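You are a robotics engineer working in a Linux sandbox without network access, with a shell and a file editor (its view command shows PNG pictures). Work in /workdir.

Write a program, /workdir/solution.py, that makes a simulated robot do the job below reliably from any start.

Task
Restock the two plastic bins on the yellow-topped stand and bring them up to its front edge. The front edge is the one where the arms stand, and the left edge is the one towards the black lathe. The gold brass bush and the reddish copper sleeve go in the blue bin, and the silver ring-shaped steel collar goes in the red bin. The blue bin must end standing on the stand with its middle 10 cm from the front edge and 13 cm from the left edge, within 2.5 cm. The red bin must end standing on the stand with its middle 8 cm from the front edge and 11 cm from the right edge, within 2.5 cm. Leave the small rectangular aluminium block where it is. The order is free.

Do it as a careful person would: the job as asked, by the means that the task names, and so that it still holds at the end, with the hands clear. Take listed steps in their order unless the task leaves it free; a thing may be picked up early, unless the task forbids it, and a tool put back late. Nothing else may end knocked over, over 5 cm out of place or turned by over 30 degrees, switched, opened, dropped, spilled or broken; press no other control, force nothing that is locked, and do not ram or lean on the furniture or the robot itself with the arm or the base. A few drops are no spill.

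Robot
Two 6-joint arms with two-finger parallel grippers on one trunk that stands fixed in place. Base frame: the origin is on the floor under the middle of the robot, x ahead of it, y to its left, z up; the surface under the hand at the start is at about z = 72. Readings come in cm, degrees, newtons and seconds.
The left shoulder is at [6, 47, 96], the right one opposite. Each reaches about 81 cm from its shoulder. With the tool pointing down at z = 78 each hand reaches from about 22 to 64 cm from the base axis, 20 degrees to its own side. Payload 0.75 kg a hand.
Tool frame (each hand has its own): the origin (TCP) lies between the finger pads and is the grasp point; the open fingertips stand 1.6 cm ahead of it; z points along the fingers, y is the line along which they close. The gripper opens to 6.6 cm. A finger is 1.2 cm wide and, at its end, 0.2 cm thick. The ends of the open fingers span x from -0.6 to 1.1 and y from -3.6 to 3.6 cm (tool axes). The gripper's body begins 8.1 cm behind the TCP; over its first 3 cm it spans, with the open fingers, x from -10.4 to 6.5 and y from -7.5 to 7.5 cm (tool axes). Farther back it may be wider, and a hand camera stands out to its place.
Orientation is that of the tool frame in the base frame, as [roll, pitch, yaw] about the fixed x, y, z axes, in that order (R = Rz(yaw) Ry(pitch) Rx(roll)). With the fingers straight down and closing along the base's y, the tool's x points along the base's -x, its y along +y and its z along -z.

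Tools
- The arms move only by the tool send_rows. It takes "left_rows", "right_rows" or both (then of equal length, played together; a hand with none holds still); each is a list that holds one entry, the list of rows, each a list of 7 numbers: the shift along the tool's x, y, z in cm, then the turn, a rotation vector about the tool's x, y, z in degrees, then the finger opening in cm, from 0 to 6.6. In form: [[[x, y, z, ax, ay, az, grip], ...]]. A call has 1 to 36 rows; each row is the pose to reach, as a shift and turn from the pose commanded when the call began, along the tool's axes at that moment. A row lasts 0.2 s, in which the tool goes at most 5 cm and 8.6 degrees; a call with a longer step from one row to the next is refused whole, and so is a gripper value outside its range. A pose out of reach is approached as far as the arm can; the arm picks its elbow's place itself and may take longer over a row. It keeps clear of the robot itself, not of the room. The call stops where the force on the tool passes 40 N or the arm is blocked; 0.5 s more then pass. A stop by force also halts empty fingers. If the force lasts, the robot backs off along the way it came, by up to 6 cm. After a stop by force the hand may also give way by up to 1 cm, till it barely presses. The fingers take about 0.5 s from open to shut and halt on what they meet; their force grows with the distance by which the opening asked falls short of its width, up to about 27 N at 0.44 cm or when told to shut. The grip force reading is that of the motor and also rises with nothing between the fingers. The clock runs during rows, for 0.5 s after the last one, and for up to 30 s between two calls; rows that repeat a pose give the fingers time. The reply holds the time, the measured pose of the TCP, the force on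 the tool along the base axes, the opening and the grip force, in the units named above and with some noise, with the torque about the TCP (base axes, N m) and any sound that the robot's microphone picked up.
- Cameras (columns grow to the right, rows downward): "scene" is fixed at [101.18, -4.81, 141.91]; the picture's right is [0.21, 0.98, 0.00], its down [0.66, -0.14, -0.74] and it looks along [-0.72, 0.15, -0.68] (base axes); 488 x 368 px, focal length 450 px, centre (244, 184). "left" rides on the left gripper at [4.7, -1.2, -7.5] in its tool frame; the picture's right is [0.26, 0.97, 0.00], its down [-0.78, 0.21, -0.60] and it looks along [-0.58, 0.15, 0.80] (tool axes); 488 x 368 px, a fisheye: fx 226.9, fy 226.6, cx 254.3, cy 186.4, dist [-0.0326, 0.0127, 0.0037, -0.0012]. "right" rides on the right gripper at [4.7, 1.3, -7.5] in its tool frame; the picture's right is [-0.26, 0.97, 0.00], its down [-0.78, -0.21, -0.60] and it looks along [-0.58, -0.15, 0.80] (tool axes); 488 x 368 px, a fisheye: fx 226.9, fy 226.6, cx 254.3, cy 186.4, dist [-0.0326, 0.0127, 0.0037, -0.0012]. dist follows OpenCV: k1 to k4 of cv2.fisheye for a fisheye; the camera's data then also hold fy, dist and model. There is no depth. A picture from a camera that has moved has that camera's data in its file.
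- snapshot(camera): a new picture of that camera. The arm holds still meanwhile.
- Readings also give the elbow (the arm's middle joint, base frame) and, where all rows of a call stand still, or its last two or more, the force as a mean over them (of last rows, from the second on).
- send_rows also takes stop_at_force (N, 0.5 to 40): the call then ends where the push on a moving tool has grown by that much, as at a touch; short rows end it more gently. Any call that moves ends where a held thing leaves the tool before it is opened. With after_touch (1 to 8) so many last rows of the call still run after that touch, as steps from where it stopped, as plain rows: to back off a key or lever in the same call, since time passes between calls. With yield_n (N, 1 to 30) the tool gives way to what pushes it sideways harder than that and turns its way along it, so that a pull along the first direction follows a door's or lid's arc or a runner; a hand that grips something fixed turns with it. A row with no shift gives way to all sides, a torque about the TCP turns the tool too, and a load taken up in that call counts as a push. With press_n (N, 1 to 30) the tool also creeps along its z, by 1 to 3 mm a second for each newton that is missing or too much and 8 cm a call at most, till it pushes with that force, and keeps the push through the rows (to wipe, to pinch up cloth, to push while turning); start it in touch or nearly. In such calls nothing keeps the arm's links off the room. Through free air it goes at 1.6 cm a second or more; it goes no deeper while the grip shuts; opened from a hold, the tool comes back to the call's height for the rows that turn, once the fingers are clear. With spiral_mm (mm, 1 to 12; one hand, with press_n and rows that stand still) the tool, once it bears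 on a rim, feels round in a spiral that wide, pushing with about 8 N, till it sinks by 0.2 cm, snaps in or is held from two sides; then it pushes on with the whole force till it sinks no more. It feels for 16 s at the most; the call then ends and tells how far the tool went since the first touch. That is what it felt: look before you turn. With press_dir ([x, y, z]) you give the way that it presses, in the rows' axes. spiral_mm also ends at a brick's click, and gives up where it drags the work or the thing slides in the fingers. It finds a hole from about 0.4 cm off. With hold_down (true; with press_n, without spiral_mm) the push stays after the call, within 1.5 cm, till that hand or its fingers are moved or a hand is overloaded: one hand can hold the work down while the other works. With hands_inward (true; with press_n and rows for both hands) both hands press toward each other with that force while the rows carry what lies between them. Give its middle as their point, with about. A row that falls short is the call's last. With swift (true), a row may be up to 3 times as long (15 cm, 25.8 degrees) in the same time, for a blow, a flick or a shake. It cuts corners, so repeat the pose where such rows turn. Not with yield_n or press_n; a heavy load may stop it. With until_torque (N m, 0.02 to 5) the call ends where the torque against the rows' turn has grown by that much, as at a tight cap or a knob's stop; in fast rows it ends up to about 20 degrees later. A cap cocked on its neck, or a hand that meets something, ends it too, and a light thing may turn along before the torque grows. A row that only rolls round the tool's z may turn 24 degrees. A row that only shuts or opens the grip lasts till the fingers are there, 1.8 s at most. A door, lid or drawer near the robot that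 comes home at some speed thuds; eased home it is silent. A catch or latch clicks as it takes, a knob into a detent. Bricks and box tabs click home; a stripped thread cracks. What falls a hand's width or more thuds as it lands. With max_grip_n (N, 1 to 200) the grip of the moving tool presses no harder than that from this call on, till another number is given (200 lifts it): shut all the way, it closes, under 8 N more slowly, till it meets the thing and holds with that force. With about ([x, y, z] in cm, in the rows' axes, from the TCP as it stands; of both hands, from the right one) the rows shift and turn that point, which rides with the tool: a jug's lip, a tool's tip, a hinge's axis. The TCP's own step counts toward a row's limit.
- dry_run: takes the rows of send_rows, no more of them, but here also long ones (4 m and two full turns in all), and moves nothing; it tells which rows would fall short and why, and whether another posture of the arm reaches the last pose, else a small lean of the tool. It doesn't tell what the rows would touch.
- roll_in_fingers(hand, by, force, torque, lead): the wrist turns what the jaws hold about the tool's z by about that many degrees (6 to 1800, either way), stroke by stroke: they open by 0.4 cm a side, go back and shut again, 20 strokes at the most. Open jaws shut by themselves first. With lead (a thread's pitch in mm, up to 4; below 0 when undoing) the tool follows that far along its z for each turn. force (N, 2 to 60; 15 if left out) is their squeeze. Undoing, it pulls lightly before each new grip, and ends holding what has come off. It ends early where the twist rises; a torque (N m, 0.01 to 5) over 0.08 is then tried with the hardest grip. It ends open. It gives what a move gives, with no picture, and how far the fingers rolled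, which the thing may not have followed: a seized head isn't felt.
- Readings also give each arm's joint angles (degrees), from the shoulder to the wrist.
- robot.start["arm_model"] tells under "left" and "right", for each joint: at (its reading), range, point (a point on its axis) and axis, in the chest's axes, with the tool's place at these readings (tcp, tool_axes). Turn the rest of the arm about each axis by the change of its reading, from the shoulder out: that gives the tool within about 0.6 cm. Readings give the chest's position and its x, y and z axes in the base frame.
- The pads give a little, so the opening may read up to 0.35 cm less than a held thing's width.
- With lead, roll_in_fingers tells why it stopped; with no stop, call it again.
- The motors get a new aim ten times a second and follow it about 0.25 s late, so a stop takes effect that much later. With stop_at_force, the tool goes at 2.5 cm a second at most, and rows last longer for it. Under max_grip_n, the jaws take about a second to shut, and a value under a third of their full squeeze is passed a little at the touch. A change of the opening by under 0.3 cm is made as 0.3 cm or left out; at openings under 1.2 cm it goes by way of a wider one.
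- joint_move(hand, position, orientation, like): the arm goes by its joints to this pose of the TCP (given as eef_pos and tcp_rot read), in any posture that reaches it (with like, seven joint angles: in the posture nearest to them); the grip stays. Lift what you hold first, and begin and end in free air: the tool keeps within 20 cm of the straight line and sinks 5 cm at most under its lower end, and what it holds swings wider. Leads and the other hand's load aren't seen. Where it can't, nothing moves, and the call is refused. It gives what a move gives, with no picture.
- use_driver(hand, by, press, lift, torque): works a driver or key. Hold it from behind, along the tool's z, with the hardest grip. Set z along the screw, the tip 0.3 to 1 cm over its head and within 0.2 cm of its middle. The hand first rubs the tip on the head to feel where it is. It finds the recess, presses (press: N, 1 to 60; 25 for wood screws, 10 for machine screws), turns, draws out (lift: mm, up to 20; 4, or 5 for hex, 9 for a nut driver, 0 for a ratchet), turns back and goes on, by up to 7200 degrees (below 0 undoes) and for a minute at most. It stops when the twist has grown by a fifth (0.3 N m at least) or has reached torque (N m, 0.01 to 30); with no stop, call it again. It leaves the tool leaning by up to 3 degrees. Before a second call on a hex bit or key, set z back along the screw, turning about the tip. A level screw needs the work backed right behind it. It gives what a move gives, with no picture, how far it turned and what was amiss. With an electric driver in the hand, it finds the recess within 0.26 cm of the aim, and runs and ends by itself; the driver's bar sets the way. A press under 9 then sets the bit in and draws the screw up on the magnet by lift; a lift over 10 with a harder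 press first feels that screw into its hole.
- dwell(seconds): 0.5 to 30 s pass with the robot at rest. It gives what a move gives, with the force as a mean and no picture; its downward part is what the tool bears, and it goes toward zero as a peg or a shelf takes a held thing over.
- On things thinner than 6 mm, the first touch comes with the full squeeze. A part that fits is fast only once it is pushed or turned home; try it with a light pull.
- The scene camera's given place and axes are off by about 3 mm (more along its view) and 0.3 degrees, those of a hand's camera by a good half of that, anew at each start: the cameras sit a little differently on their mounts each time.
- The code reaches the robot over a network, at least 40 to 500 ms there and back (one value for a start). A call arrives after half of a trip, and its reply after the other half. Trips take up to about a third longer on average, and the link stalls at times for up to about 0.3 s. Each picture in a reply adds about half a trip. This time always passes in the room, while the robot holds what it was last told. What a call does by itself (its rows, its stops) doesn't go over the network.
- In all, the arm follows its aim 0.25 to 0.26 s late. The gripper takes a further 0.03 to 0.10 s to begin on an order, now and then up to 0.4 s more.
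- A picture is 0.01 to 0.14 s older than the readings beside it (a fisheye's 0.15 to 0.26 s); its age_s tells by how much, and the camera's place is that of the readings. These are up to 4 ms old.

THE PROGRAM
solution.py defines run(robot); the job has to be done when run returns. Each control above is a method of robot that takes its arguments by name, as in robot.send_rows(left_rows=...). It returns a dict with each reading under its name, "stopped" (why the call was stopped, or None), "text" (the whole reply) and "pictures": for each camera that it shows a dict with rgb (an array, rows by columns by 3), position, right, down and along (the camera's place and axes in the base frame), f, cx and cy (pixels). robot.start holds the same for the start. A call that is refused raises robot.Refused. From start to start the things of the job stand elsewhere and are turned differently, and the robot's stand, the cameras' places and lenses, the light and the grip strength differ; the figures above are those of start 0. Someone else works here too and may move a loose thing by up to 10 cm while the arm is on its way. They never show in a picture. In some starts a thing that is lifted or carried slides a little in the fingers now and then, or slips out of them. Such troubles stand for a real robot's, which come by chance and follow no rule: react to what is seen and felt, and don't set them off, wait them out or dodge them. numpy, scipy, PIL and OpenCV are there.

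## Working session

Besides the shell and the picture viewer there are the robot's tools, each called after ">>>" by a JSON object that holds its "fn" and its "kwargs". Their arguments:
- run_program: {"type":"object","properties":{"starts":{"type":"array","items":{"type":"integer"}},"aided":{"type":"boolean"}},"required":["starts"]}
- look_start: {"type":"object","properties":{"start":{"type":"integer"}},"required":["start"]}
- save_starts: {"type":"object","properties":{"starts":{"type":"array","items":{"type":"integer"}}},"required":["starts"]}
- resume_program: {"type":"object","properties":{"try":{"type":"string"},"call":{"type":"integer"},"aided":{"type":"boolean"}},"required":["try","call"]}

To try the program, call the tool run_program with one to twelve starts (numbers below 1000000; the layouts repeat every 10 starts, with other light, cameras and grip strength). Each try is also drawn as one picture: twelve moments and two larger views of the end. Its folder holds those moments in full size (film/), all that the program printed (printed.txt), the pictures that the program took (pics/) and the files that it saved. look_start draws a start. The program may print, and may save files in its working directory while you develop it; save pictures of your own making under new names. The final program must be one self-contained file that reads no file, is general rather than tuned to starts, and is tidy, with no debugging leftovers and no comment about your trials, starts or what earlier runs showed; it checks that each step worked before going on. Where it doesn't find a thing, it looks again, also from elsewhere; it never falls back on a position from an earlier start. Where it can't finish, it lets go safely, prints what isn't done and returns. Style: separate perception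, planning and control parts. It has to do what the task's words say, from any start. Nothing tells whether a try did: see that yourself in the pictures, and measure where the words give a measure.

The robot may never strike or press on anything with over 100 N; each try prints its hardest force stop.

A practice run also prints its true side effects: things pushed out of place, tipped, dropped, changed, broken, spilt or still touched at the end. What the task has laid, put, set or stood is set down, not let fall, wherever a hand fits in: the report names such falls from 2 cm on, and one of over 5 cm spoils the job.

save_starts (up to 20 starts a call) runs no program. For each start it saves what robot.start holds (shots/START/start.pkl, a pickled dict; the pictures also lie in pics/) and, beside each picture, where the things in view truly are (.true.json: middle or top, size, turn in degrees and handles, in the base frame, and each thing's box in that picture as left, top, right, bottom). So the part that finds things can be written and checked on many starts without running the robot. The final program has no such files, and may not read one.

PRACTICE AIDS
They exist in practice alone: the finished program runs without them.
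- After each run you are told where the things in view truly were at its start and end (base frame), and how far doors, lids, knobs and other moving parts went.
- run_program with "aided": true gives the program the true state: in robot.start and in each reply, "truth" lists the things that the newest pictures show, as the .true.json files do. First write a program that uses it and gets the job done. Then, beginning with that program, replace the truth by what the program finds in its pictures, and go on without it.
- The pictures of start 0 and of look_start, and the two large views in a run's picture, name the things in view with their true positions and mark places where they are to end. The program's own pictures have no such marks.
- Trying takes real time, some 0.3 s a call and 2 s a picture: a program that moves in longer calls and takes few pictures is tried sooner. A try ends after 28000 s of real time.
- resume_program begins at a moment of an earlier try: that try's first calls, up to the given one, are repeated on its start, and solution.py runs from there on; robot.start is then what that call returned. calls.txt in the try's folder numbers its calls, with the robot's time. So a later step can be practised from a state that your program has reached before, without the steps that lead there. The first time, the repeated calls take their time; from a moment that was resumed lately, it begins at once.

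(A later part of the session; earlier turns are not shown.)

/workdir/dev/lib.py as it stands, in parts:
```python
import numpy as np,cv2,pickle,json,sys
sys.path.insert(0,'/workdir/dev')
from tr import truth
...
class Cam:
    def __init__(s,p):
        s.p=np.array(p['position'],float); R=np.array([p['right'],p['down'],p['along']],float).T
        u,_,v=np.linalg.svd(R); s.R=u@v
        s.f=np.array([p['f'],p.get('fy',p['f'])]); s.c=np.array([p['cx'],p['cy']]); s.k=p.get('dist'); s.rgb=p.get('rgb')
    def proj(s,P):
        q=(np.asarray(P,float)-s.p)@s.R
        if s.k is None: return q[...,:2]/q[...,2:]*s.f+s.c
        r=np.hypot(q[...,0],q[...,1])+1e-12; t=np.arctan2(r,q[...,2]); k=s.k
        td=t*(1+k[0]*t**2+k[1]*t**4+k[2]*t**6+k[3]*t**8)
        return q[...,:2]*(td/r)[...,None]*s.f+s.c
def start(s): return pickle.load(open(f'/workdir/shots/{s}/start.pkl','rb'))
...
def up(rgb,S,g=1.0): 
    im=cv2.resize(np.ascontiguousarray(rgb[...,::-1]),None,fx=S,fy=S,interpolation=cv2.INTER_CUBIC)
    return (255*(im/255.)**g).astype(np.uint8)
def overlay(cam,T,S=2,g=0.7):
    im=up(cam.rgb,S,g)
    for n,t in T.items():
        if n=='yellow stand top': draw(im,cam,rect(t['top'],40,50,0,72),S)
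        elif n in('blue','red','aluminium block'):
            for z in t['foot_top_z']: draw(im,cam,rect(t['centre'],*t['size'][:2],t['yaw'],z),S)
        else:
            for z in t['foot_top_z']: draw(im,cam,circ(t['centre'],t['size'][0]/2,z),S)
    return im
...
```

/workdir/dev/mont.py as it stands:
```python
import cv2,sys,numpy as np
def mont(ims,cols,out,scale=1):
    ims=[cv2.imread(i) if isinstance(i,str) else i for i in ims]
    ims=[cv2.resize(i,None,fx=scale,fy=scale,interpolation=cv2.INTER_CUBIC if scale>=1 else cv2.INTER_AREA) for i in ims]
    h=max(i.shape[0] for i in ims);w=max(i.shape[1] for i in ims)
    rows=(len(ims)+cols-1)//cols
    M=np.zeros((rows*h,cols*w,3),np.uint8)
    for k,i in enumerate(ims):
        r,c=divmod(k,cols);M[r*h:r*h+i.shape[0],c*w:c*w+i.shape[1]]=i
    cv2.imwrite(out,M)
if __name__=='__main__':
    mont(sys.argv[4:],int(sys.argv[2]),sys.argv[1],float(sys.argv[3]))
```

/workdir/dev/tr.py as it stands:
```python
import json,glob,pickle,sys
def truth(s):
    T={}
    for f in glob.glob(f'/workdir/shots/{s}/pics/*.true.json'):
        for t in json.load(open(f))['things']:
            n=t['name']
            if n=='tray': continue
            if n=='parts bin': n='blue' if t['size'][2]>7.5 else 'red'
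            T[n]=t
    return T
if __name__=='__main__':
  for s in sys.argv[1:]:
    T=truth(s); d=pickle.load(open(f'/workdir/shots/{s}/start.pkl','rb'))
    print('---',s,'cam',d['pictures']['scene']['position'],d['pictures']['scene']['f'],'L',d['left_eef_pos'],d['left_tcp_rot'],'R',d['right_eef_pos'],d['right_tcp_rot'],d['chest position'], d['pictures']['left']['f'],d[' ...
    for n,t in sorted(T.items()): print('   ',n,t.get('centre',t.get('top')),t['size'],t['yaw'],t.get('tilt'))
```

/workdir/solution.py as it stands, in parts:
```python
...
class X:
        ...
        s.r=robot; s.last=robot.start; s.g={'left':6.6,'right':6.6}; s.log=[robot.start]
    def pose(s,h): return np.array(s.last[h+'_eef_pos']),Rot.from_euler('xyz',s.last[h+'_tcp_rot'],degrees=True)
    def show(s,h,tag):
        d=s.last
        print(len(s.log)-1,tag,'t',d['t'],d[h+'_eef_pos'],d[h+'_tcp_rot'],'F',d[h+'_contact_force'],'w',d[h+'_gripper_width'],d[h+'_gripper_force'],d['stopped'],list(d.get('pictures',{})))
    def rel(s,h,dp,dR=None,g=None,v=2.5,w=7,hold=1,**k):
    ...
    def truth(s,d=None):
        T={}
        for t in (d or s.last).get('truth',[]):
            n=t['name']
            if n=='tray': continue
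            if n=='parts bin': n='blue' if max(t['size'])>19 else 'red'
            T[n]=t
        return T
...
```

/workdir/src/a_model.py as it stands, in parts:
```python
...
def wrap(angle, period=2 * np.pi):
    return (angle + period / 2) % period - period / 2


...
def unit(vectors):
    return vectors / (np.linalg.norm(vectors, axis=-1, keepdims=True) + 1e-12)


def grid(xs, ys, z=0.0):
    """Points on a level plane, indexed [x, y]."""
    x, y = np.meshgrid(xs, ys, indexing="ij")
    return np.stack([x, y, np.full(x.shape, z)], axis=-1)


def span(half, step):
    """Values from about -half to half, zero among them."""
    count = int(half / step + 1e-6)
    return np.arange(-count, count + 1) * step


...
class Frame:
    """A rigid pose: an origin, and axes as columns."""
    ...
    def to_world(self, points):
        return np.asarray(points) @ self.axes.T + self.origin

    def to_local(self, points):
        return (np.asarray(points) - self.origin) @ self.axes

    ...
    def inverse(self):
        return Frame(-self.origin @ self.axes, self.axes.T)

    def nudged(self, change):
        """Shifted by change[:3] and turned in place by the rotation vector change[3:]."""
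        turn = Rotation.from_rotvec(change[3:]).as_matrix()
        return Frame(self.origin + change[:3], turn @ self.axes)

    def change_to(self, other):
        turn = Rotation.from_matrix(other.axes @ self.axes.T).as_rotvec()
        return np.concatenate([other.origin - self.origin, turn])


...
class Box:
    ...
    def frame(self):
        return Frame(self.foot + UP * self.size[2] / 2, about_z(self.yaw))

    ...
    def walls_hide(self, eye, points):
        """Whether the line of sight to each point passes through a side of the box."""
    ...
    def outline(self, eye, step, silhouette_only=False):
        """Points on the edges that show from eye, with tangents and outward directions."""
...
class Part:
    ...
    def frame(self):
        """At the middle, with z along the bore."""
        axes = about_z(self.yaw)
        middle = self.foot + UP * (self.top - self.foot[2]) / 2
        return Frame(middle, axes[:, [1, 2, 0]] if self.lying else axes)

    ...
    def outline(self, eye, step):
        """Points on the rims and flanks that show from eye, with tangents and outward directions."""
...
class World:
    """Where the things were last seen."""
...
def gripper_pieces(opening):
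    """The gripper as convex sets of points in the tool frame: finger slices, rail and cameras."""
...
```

View /workdir/v/a.png

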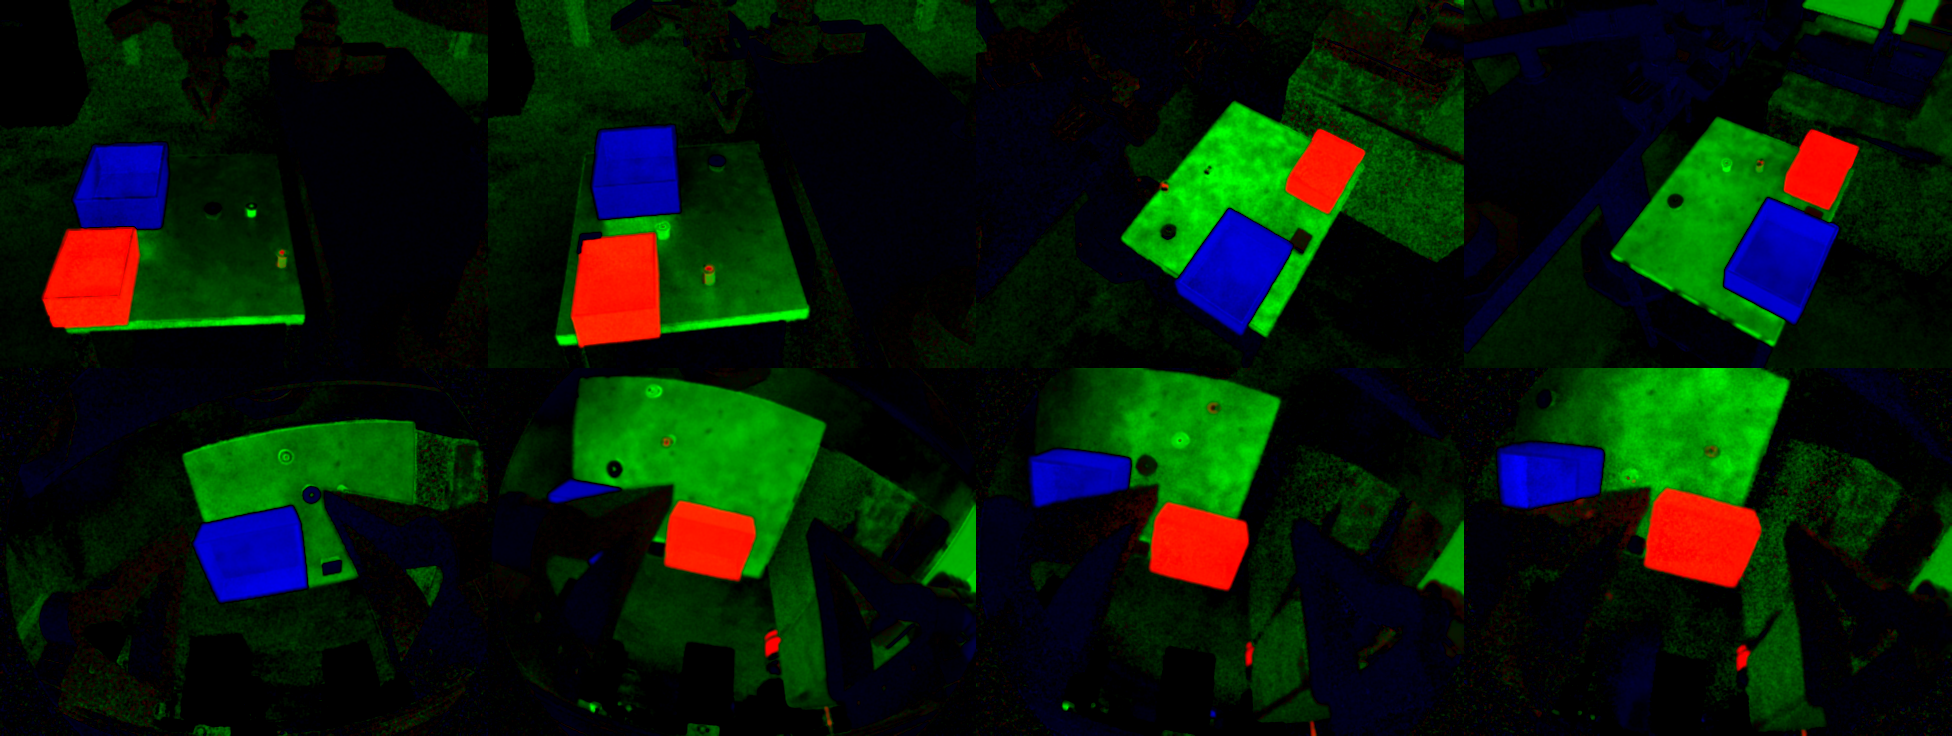

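View /workdir/v/b.png

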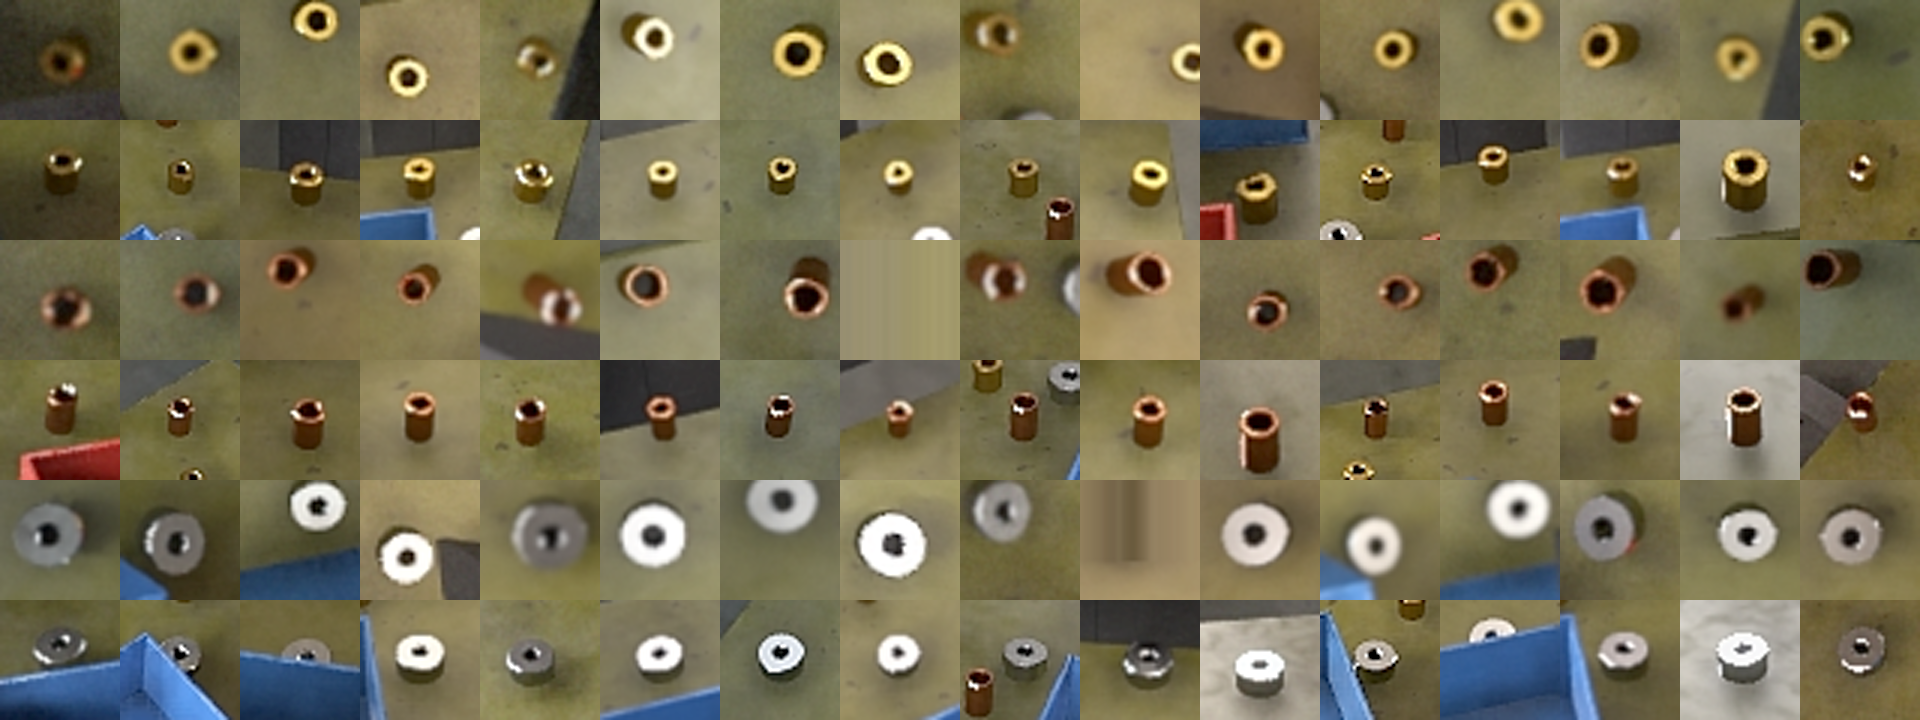

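```bash
cd /workdir; cat > src/b_perception.py <<'E'


# =============================================================================
# Perception
# =============================================================================

FISHEYE_RADIUS = 240                        # px; outside this circle the picture is black
SCENE_DOUBT = np.array([0.4] * 3 + [0.35 * DEG] * 3)
HAND_DOUBT = np.array([0.5] * 3 + [2.5 * DEG] * 3)
BOX_DOUBT = np.array([3.0, 3.0, 10 * DEG])
COLOUR_LEVEL = 0.5                          # a colour map passes this on its own thing
EDGE_SEARCHES = ((0.13, 1.5), (0.08, 1.0), (0.05, 0.6), (0.03, 0.3), (0.02, 0.1), (0.02, 0.1))


def camera_frame(picture):
    u, _, vt = np.linalg.svd(np.column_stack([picture["right"], picture["down"], picture["along"]]))
    return Frame(np.array(picture["position"], float), u @ vt)


def colour_cast(picture):
    """The tint of the greys in a picture."""
    rgb = cv2.GaussianBlur(np.asarray(picture["rgb"], np.float32), (0, 0), 1.0)
    low, high = rgb.min(axis=-1), rgb.max(axis=-1)
    greys = rgb[(low > 25) & (high < 230) & (low > 0.68 * high)]
    if len(greys) < 500:
        return np.ones(3, np.float32)
    return np.median(greys / greys.mean(axis=-1, keepdims=True), axis=0)


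def sample(image, pixels):
    """Bilinear samples of an image at (column, row) positions; zero outside it."""
    flat = (pixels.reshape(-1, 2) - 0.5).astype(np.float32)
    sheet = np.zeros((len(flat) // 512 + 1, 512, 2), np.float32)
    sheet.reshape(-1, 2)[:len(flat)] = np.clip(flat, -10, 5000)
    values = cv2.remap(image, sheet, None, cv2.INTER_LINEAR).reshape(-1, *image.shape[2:])
    return values[:len(flat)].reshape(pixels.shape[:-1] + image.shape[2:])


class View:
    """One picture, with its camera, colour maps, edges, and the pixels that the robot leaves open."""

    def __init__(self, picture, cast, robot_pieces):
        self.frame = camera_frame(picture)
        self.focal = np.array([picture["f"], picture.get("fy", picture["f"])])
        self.centre = np.array([picture["cx"], picture["cy"]])
        self.fisheye = picture["dist"] if picture.get("model") == "fisheye" else None
        self.doubt = SCENE_DOUBT if self.fisheye is None else HAND_DOUBT
        self.rgb = (np.asarray(picture["rgb"]) / cast).astype(np.float32)
        self.open = self._open_pixels(robot_pieces)
        self.maps = self._colour_maps()
        self._edges = {}

    def _open_pixels(self, robot_pieces):
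        mask = np.full(self.rgb.shape[:2], self.fisheye is None, np.uint8)
        cv2.circle(mask, tuple(int(c) for c in self.centre), FISHEYE_RADIUS, 1, -1)
        for piece in robot_pieces:
            ahead = piece[self.frame.to_local(piece)[:, 2] > 0.2]
            if len(ahead) > 2:
                cv2.fillConvexPoly(mask, cv2.convexHull(self.project(ahead).astype(np.int32)), 0)
        return cv2.erode(mask, np.ones((7, 7), np.uint8), borderValue=0).astype(np.float32)

    def _colour_maps(self):
        r, g, b = cv2.split(cv2.GaussianBlur(self.rgb, (0, 0), 0.7))
        maps = {"blue": (b - np.maximum(r, g)) / (b + 20) / 0.22,
                "red": (r - np.maximum(g, b) - np.abs(g - b)) / (r + 20) / 0.5,
                "stand": (np.minimum(r, g) - b) / (np.maximum(r, g) + 150) / 0.14}
        return {name: np.clip(level, 0, 1) for name, level in maps.items()}

    def project(self, points):
        local = self.frame.to_local(points)
        if self.fisheye is None:
            return local[..., :2] / np.maximum(local[..., 2:], 0.1) * self.focal + self.centre
        off_axis = np.hypot(local[..., 0], local[..., 1]) + 1e-9
        angle = np.arctan2(off_axis, local[..., 2])
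        bent = angle * np.polyval([*self.fisheye[::-1], 1.0], angle ** 2)
        return local[..., :2] * (bent / off_axis)[..., None] * self.focal + self.centre

    def scale(self, points):
        """Pixels per cm at these points."""
        return self.focal[0] / np.linalg.norm(points - self.frame.origin, axis=-1)

    def normals(self, points, tangents, outward):
        """Unit normals of an outline in the picture, pointing outward."""
        pixels = self.project(points)
        normals = unit(self.project(points + 0.01 * tangents) - pixels)[:, ::-1] * [1, -1]
        away = self.project(points + 0.01 * outward) - pixels
        return normals * np.where(np.sum(normals * away, axis=-1) < 0, -1, 1)[:, None]

    def sees(self, points, bins):
        seen = sample(self.open, self.project(points)) > 0.99
        for box in bins:
            seen &= ~box.walls_hide(self.frame.origin, points)
        return seen

    def edges(self, blur):
        """Per pixel, the edge's clearness from 0 to 1 as a vector at twice its normal's angle."""
        if blur not in self._edges:
            r, g, b = cv2.split(cv2.GaussianBlur(np.sqrt(self.rgb + 10), (0, 0), blur))
            image = cv2.merge([(r + g + b) / 3, 1.2 * (r - g), 1.2 * ((r + g) / 2 - b)])
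            gx = cv2.Scharr(image, -1, 1, 0, scale=blur / 32)
            gy = cv2.Scharr(image, -1, 0, 1, scale=blur / 32)
            energy = (gx * gx + gy * gy).sum(axis=-1) + 1e-9
            doubled = np.dstack([(gx * gx - gy * gy).sum(axis=-1), (2 * gx * gy).sum(axis=-1)])
            width = 2 * int(1.3 * blur + 0.5) + 1
            crest = cv2.dilate(energy, cv2.getStructuringElement(cv2.MORPH_ELLIPSE, (width, width)))
            self._edges[blur] = doubled / (crest + FAINT_EDGE ** 2)[..., None]
        return self._edges[blur]


# ---- The stand and the bins -------------------------------------------------

def colour_evidence(view, name, points):
    """Per point: +1 where the picture has the colour, -1 where not, 0 where it can't tell."""
    pixels = view.project(points)
    known = sample(view.open, pixels) > 0.99
    for other in BIN_SIZES.keys() - {name}:
        known &= sample(view.maps[other], pixels) < COLOUR_LEVEL
    return known * np.clip(4 * (sample(view.maps[name], pixels) - 0.4), -1, 1)


def locate_box(views, name, size, foot_z, yaws, expected=None):
    """Coarse pose of a coloured box: the footprint that its colour fills best in all views."""
    step = 0.5
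    cells = grid(np.arange(5, 90, step), np.arange(-55, 55, step), foot_z)
    evidence = np.zeros(cells.shape[:2], np.float32)
    for view in views:
        layers = np.array([colour_evidence(view, name, cells + UP * share * size[2])
                           for share in (0.1, 0.5, 0.9)])
        evidence += np.where(layers.min(axis=0) < 0, layers.min(axis=0), layers.mean(axis=0))
    reach = span(np.hypot(*size[:2]) / 2 + 1, step)
    best_fill, best = 0.15, None
    for yaw in yaws:
        inside = np.clip(0.5 - Box(name, size, np.zeros(3), yaw).gap(grid(reach, reach)) / step, 0, 1)
        fill = cv2.filter2D(evidence, -1, inside / inside.sum(), borderType=cv2.BORDER_CONSTANT)
        if expected is not None:
            drift = np.linalg.norm(cells - expected.foot, axis=-1) + 10 * abs(wrap(yaw - expected.yaw, np.pi))
            fill = fill - 0.01 * np.minimum(drift, 10)
        index = np.unravel_index(fill.argmax(), fill.shape)
        if fill[index] > best_fill:
            best_fill, best = fill[index], Box(name, size, cells[index], yaw)
    return best


def match_silhouette(view, box, bins, angle, distance):
    """Searches across a box's silhouette, as far as angle and distance say, for its colour's end.

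    Returns the matched points in the box's frame, their normals and the pixels found.
    """
    others = [other for other in bins if other.name != box.name]
    points, tangents, outward = box.outline(view.frame.origin, max(box.size) / 30, silhouette_only=True)
    normals = view.normals(points, tangents, outward)
    pitch = (angle * view.focal[0] + distance * view.scale(points)) / 20
    across = np.arange(-24, 25)
    pixels = view.project(points)
    lines = pixels[:, None] + normals[:, None] * (pitch[:, None] * across)[..., None]
    usable = sample(view.open, lines) > 0.99
    if box.name == "stand":
        for colour in BIN_SIZES:
            usable &= sample(view.maps[colour], lines) < COLOUR_LEVEL
    kernel = np.array([1, 2, 3, 2, 0, -2, -3, -2, -1]) / 8
    drop = ndimage.correlate1d(sample(view.maps[box.name], lines), kernel, axis=1)
    drop *= ndimage.minimum_filter1d(usable, 11, axis=1, mode="constant")
    peak = np.clip((drop * (1 - 0.4 * (across / 20) ** 2)).argmax(axis=1), 1, len(across) - 2)
    before, at, after = (drop[np.arange(len(peak)), peak + k] for k in (-1, 0, 1))
    offset = across[peak] + np.clip((after - before) / (4 * at - 2 * before - 2 * after + 1e-6), -1, 1)
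    good = view.sees(points, others) & (np.minimum(before, after) > 0.13)
    found = pixels + normals * (pitch * offset)[:, None]
    return box.frame.to_local(points[good]), normals[good], found[good], pitch[good]


def align(views, boxes, movable):
    """Fits the views' cameras (in place) and the movable boxes to the silhouettes; returns the boxes."""
    boxes = dict(boxes)
    cameras, origins = [view.frame for view in views], {name: boxes[name] for name in movable}
    doubt = np.concatenate([view.doubt for view in views] + [BOX_DOUBT] * len(movable))
    slots = {name: 6 * len(views) + 3 * k + np.arange(3) for k, name in enumerate(movable)}

    def apply(change):
        for k, view in enumerate(views):
            view.frame = cameras[k].nudged(change[6 * k:6 * k + 6])
        for name, box in origins.items():
            dx, dy, turn = change[slots[name]]
            boxes[name] = replace(box, foot=box.foot + [dx, dy, 0], yaw=box.yaw + turn)

    def misfit(change, matches):
        apply(change)
        return np.concatenate([
            np.sum((view.project(boxes[name].frame.to_world(local)) - found) * normals, axis=1) / pitch
            for view, name, (local, normals, found, pitch) in matches])

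    change = np.zeros(len(doubt))
    for angle, distance in EDGE_SEARCHES:
        bins = [box for name, box in boxes.items() if name in BIN_SIZES]
        matches = [(view, name, match_silhouette(view, box, bins, angle, distance))
                   for view in views for name, box in boxes.items()]
        residual = misfit(change, matches)
        slopes = np.column_stack([(misfit(change + 0.01 * probe, matches) - residual) / 0.01
                                  for probe in np.diag(doubt)])
        update = np.zeros(len(doubt))
        for width in (12, 6, 3, 2, 2):
            weights = 0.05 / (1 + ((residual + slopes @ update) / width) ** 2) ** 2
            update = -np.linalg.solve(slopes.T * weights @ slopes + np.eye(len(doubt)),
                                      slopes.T * weights @ residual + change / doubt)
        change += update * doubt
        apply(change)
    return boxes


def find_stand(views):
    stand = locate_box(views, "stand", STAND_SIZE, TOP - STAND_SIZE[2], span(20 * DEG, 4 * DEG))
    if stand is None:
        return None
    boxes = {"stand": stand, **locate_bins(views, {})}
    return align(views, boxes, list(boxes))["stand"]


def locate_bins(views, expected):
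    found = {colour: locate_box(views, colour, size, TOP, span(90 * DEG, 6 * DEG), expected.get(colour))
             for colour, size in BIN_SIZES.items()}
    return {colour: box for colour, box in found.items() if box is not None}


def find_bins(views, world):
    """The bins that the views show. The views' cameras are trued against the stand on the way."""
    bins = locate_bins(views, world.bins)
    boxes = align(views, {"stand": world.stand, **bins}, list(bins))
    return {colour: boxes[colour] for colour in bins}

FAINT_EDGE = 0.15
E
cat > dev/build.sh <<'E'
#!/bin/bash
cd /workdir; cat src/[a-e]_*.py > dev/sol.py
if [ "$1" = dbg ]; then cat dev/sol.py dev/dbg_tail.py > solution.py; fi
if [ "$1" = final ]; then cp dev/sol.py solution.py; fi
E
chmod +x dev/build.sh; dev/build.sh; cat > dev/t1.py <<'E'
import sys,time; sys.path.insert(0,'/workdir/dev')
from lib import *
import sol as S
np.set_printoptions(precision=2,suppress=True,linewidth=220,floatmode='fixed',sign=' ')
def tool(d,h): return S.Frame(np.array(d[h+'_eef_pos']),Rot.from_euler('xyz',d[h+'_tcp_rot'],degrees=True).as_matrix())
def pieces(d):
    out=[]
    for h in S.SIDES:
        T=tool(d,h); out+=[T.to_world(p) for p in S.gripper_pieces(d[h+'_gripper_width'])]
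    return out
def show(v,boxes,Sc=1.3,parts=()):
    im=up(np.clip(v.rgb,0,255).astype(np.uint8),Sc,0.7); m=cv2.resize(v.open,im.shape[1::-1])<0.5; im[m]=im[m]*[1,0.6,1]
    for b in list(boxes)+list(parts):
        P=b.outline(v.frame.origin,0.7 if max(getattr(b,'size',[1]))>6 else 0.3)[0]
        for uv in v.project(P[v.sees(P,[o for o in boxes if o.name in S.BIN_SIZES and o is not b])]): cv2.circle(im,tuple(np.round(uv*Sc-.5).astype(int)),0,(0,255,0),-1)
    return im
if __name__=='__main__':
  ims=[]
  for s in range(20):
    d=start(s); T=truth(s); t0=time.time()
    V={c:S.View(p,S.colour_cast(p),pieces(d)) for c,p in d['pictures'].items()}; F0={c:v.frame for c,v in V.items()}
    st=S.find_stand(list(V.values())); W=S.World(stand=st); B=S.find_bins(list(V.values()),W)
    es=st.foot[:2]-T['yellow stand top']['top'][:2]; o=[]
    for h in S.SIDES:
        t=tool(d,h); c=t.change_to(V[h].frame@F0[h].inverse()@t); c[3:]/=S.DEG; c[:2]-=es; o.append(c)
    print('%2d'%s,np.r_[es,st.yaw/S.DEG],*[np.r_[B[c].foot[:2]-T[c]['centre'][:2]-es,B[c].yaw/S.DEG] for c in B],*[np.array2string(c,precision=1) for c in o],'%.1f'%(time.time()-t0))
    if s in (17,9): ims+=[show(v,[st,*B.values()]) for v in V.values()]
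  mont(ims,3,'/workdir/v/a.png')
E
python3 dev/t1.py
```

```text
 0 [-0.62 -0.16  0.19] [ 0.17  0.05  0.18] [-0.01  0.00  0.72] [ 0.4  0.3 -0.7 -1.7  1.9  1.8] [ 0.6  0.2 -0.1  0.4  1.1 -1.3] 0.6
 1 [-0.42 -0.23 -0.19] [-0.02  0.06  0.10] [-0.04 -0.06 -0.00] [ 0.8  0.3  0.1 -2.1  1.6  1.6] [-0.1 -0.0  0.2  2.2  4.0 -3.3] 0.6
 2 [-0.45 -0.04  0.11] [ 0.14 -0.09  0.09] [-0.09 -0.04  0.27] [ 0.9  0.4  0.2  0.2 -0.1  1.8] [ 0.7  0.1 -0.1 -2.0 -1.5 -0.8] 0.6
 3 [-0.01  0.48  0.13] [ 0.08 -0.21 -0.15] [ 0.03 -0.08  0.27] [-0.1 -0.3  0.5  0.4 -0.3  0.5] [-0.3 -0.5 -0.3  2.0  1.5  2.3] 0.6
 4 [-0.19 -0.32 -0.41] [-0.26 -0.12 -0.23] [-0.21  0.10  0.46] [ 0.4  0.4  0.0 -0.3  1.9 -1.3] [ 0.7  0.0 -0.3 -0.7  1.6  1.0] 0.7
 5 [-0.34  0.01 -0.03] [-0.12 -0.17 -0.10] [-0.18 -0.07  0.12] [ 0.4  0.7  0.1  1.4  0.4  3.0] [ 0.5 -0.2 -0.4  1.6  0.8 -2.9] 0.7
 6 [-0.17 -0.13 -0.06] [-0.02 -0.08 -0.09] [-0.14 -0.18 -0.19] [-0.0 -0.5  0.1 -0.8 -1.1 -4.1] [ 0.6  0.0 -0.4 -1.1 -1.8 -0.0] 0.7
 7 [-0.06  0.11 -0.06] [-0.07  0.06 -0.05] [-0.09  0.08 -0.19] [ 0.3  0.0 -0.1  0.5 -0.9 -0.1] [-0.3 -0.2  0.0  1.8  2.0 -1.4] 0.7
 8 [ 0.05 -0.28 -0.18] [-0.06 -0.07  0.04] [-0.06 -0.02 -0.10] [ 0.3 -0.4 -0.1 -5.6 -0.2  2.0] [-0.2  0.6  0.1  1.7 -0.0 -3.1] 0.7
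 9 [-0.48  0.25 -0.07] [ 0.03 -0.07 -0.23] [-0.02 -0.00  0.28] [ 0.1 -0.6  0.3 -3.6 -0.1  2.2] [ 0.7 -0.1 -0.1 -0.4  1.4 -2.6] 0.7
10 [-0.01  0.15 -0.17] [-0.11 -0.11 -0.04] [-0.12  0.09 -0.00] [-0.2  0.2 -0.1 -1.8  2.0  1.5] [ 0.3  0.2  0.0  0.0  1.0 -1.5] 0.7
11 [-0.14 -0.18 -0.27] [-0.09  0.08  0.10] [-0.24  0.17  0.78] [ 0.2  0.2 -0.4 -2.0  0.7  1.6] [-0.2 -0.0  0.1  1.8  4.0 -3.3] 0.7
12 [-0.79 -0.34  0.08] [ 0.04 -0.16  0.06] [-0.09 -0.04  0.35] [ 0.8  0.3 -0.2  0.2 -0.4  1.1] [ 1.0  0.2 -0.2 -2.5 -0.8 -1.0] 0.7
13 [-0.29  0.18 -0.22] [-0.09 -0.07 -0.34] [-0.10 -0.03  0.11] [ 0.4  0.4 -0.1  0.5  0.4 -0.1] [-0.1 -0.2 -0.5  1.7  2.3  1.9] 0.7
14 [-0.24  0.19  0.08] [-0.35 -0.03 -0.11] [-0.33  0.11 -0.06] [ 0.1 -0.3 -0.2  0.7  1.2 -1.3] [ 0.5 -0.3 -0.3 -0.6  1.0  1.2] 0.7
15 [-0.55 -0.05 -0.07] [-0.10 -0.06 -0.06] [-0.24 -0.04 -0.38] [ 0.7  0.5 -0.3  2.4  1.1  3.0] [ 0.2  0.1 -0.2  1.4  0.7 -2.6] 0.7
16 [-0.08 -0.20  0.01] [-0.06  0.16  0.18] [-0.20  0.02  0.32] [ 0.2 -0.3 -0.0 -0.5 -0.6 -3.5] [ 0.5 -0.1 -0.1 -1.0 -1.3  0.1] 0.7
17 [ 0.45  0.43  0.49] [-0.26  0.13  0.55] [-0.50  0.14  0.48] [-0.4 -0.1 -0.1 -0.2 -0.6  0.3] [-0.2 -0.2 -0.3  1.9  2.0 -1.0] 0.7
18 [ 0.41 -0.32 -0.28] [-0.09 -0.11 -0.09] [-0.08 -0.29  0.18] [-0.6 -0.3  0.4 -5.9  2.8  0.8] [-0.5  0.7 -0.1  1.3 -0.2 -3.1] 0.7
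19 [-0.35  0.23 -0.32] [-0.20 -0.17 -0.54] [-0.13 -0.07 -0.10] [ 0.4 -0.6 -0.1 -4.3  1.2  2.0] [ 0.6 -0.7 -0.7  0.1  1.0 -2.6] 0.7
```

View /workdir/v/a.png

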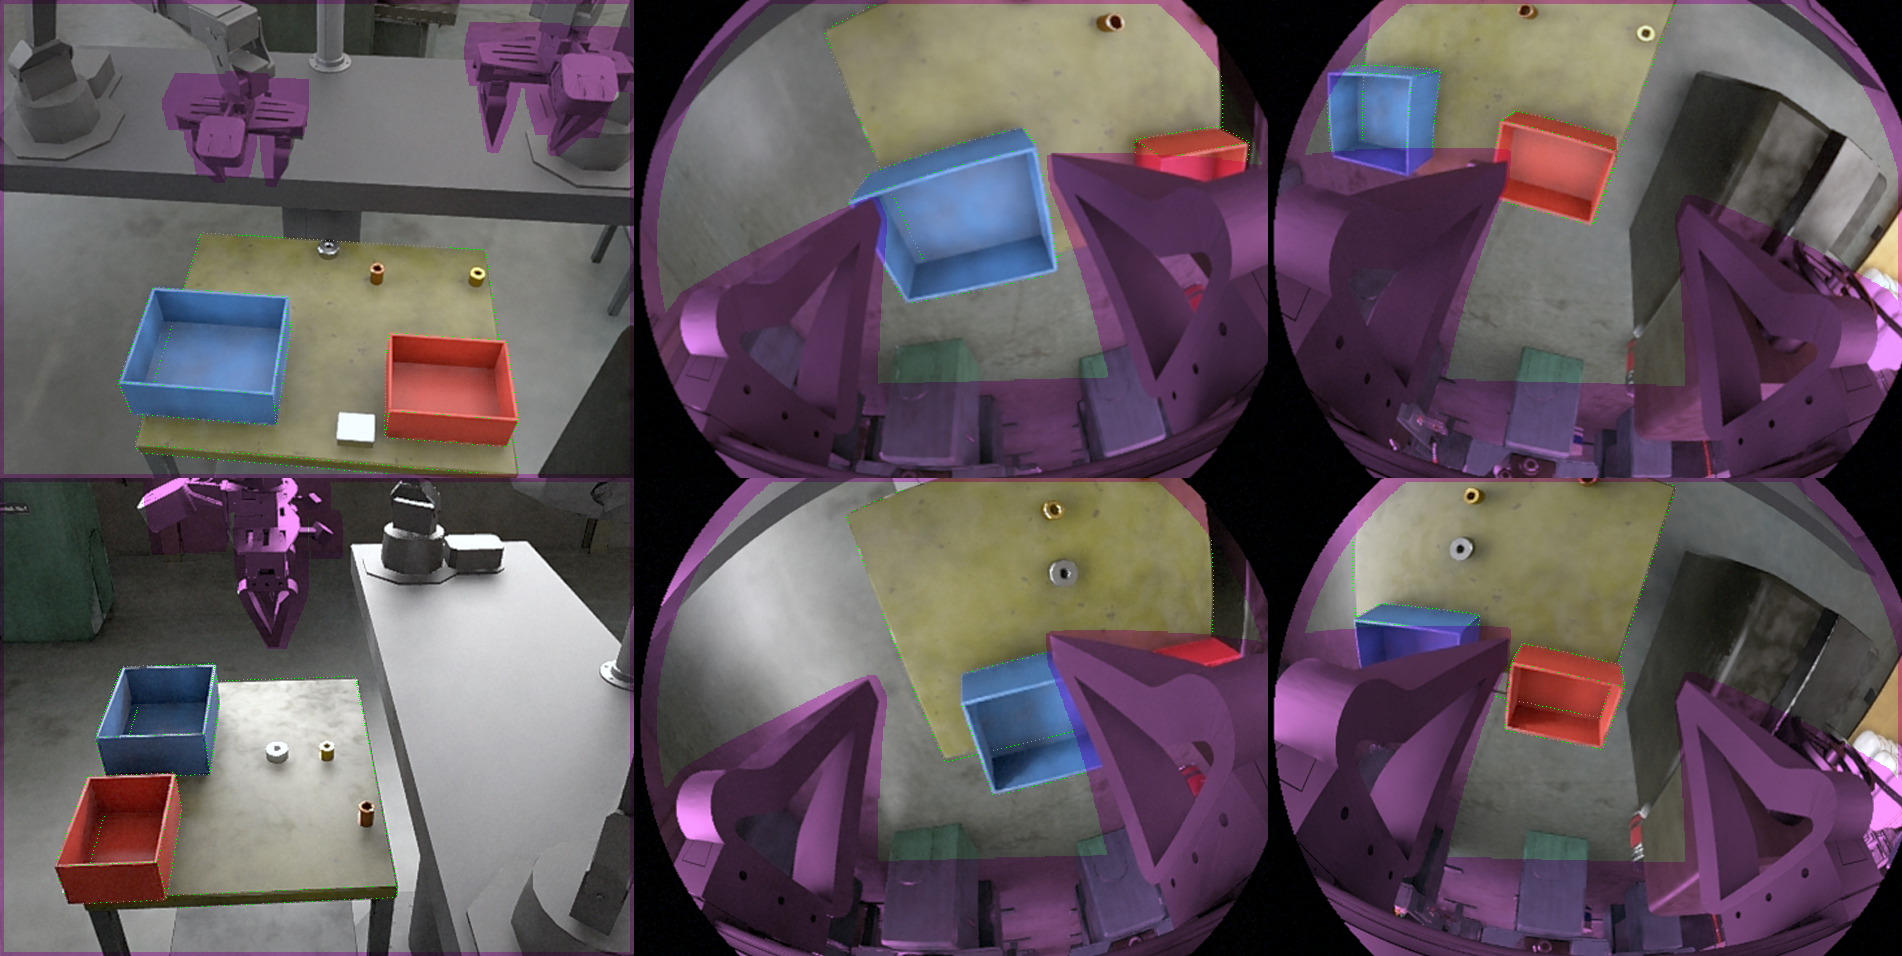

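```bash
cd /workdir; cat > /tmp/t.py <<'E'
import sys; sys.path.insert(0,'dev')
from t1 import *
d=start(3); cam=Cam(d['pictures']['right']); T=tool(d,'right'); o=T.to_local(cam.p)
for uv in [(700,250),(760,260),(828,272),(890,284),(960,268),(330,335),(280,365),(220,408),(175,442),(110,452),(82,500)]:
    r=ray(cam,np.array(uv)/2)@T.axes; t=np.linspace(1,20,2000); P=o+t[:,None]*r
    k=np.argmin(abs(P[:,0]-0.3-np.interp(P[:,2],(-5.5,1.65),(2.7,0.5)))); print(P[k],end=' ')
print()
for th in (1.8,2.2):
  S.STAND_SIZE=(40,50,th); E=[]
  for s in range(20):
    d=start(s); T=truth(s)
    V=[S.View(p,S.colour_cast(p),pieces(d)) for c,p in d['pictures'].items()]
    st=S.find_stand(V); B=S.find_bins(V,S.World(stand=st)); es=st.foot[:2]-T['yellow stand top']['top'][:2]
    E.append(np.r_[es,*[st.frame.to_local(B[c].foot)[:2]-T[c]['centre'][:2]+T['yellow stand top']['top'][:2] for c in B]])
  print(th,np.mean(E,0),np.std(E,0))
L=pickle.load(open('runs/002_start10/log.pkl','rb')); L2=pickle.load(open('runs/003_start2/log.pkl','rb'))
ims=[]
for n in S.PART_SIZES:
    c=[]
    for l in (L,L2):
      for d in l[1:]:
        for p in d['pictures'].values():
            cam=Cam(p); t=tt(d).get(n)
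            if t:
                uv=cam.proj(t['centre'])
                if 25<uv[1]<125 and 120<uv[0]<380: c.append((np.linalg.norm(cam.p-t['centre']),len(c),cam,uv))
    for _,_,cam,uv in sorted(c)[:6:2]: ims.append(up(cv2.getRectSubPix(cam.rgb,(70,70),(round(uv[0])-.5,round(uv[1])-.5)),3,0.8))
mont(ims,9,'v/a.png')
E
python3 /tmp/t.py
```

```text
[ 1.55  3.76 -0.80] [ 2.10  4.02 -2.57] [ 2.49  4.26 -3.84] [ 2.74  4.47 -4.67] [ 2.73  5.78 -4.61] [ 1.50 -3.19 -0.61] [ 1.99 -3.35 -2.21] [ 2.51 -3.27 -3.90] [ 2.80 -3.24 -4.85] [ 2.75 -5.29 -4.67] [ 3.00 -4.36 -5.87] 
1.8 [-0.14  0.01 -0.10 -0.02 -0.21 -0.01] [ 0.28  0.36  0.10  0.13  0.09  0.08]
2.2 [-0.20 -0.01 -0.06 -0.03 -0.17  0.00] [ 0.28  0.28  0.10  0.10  0.10  0.08]
```

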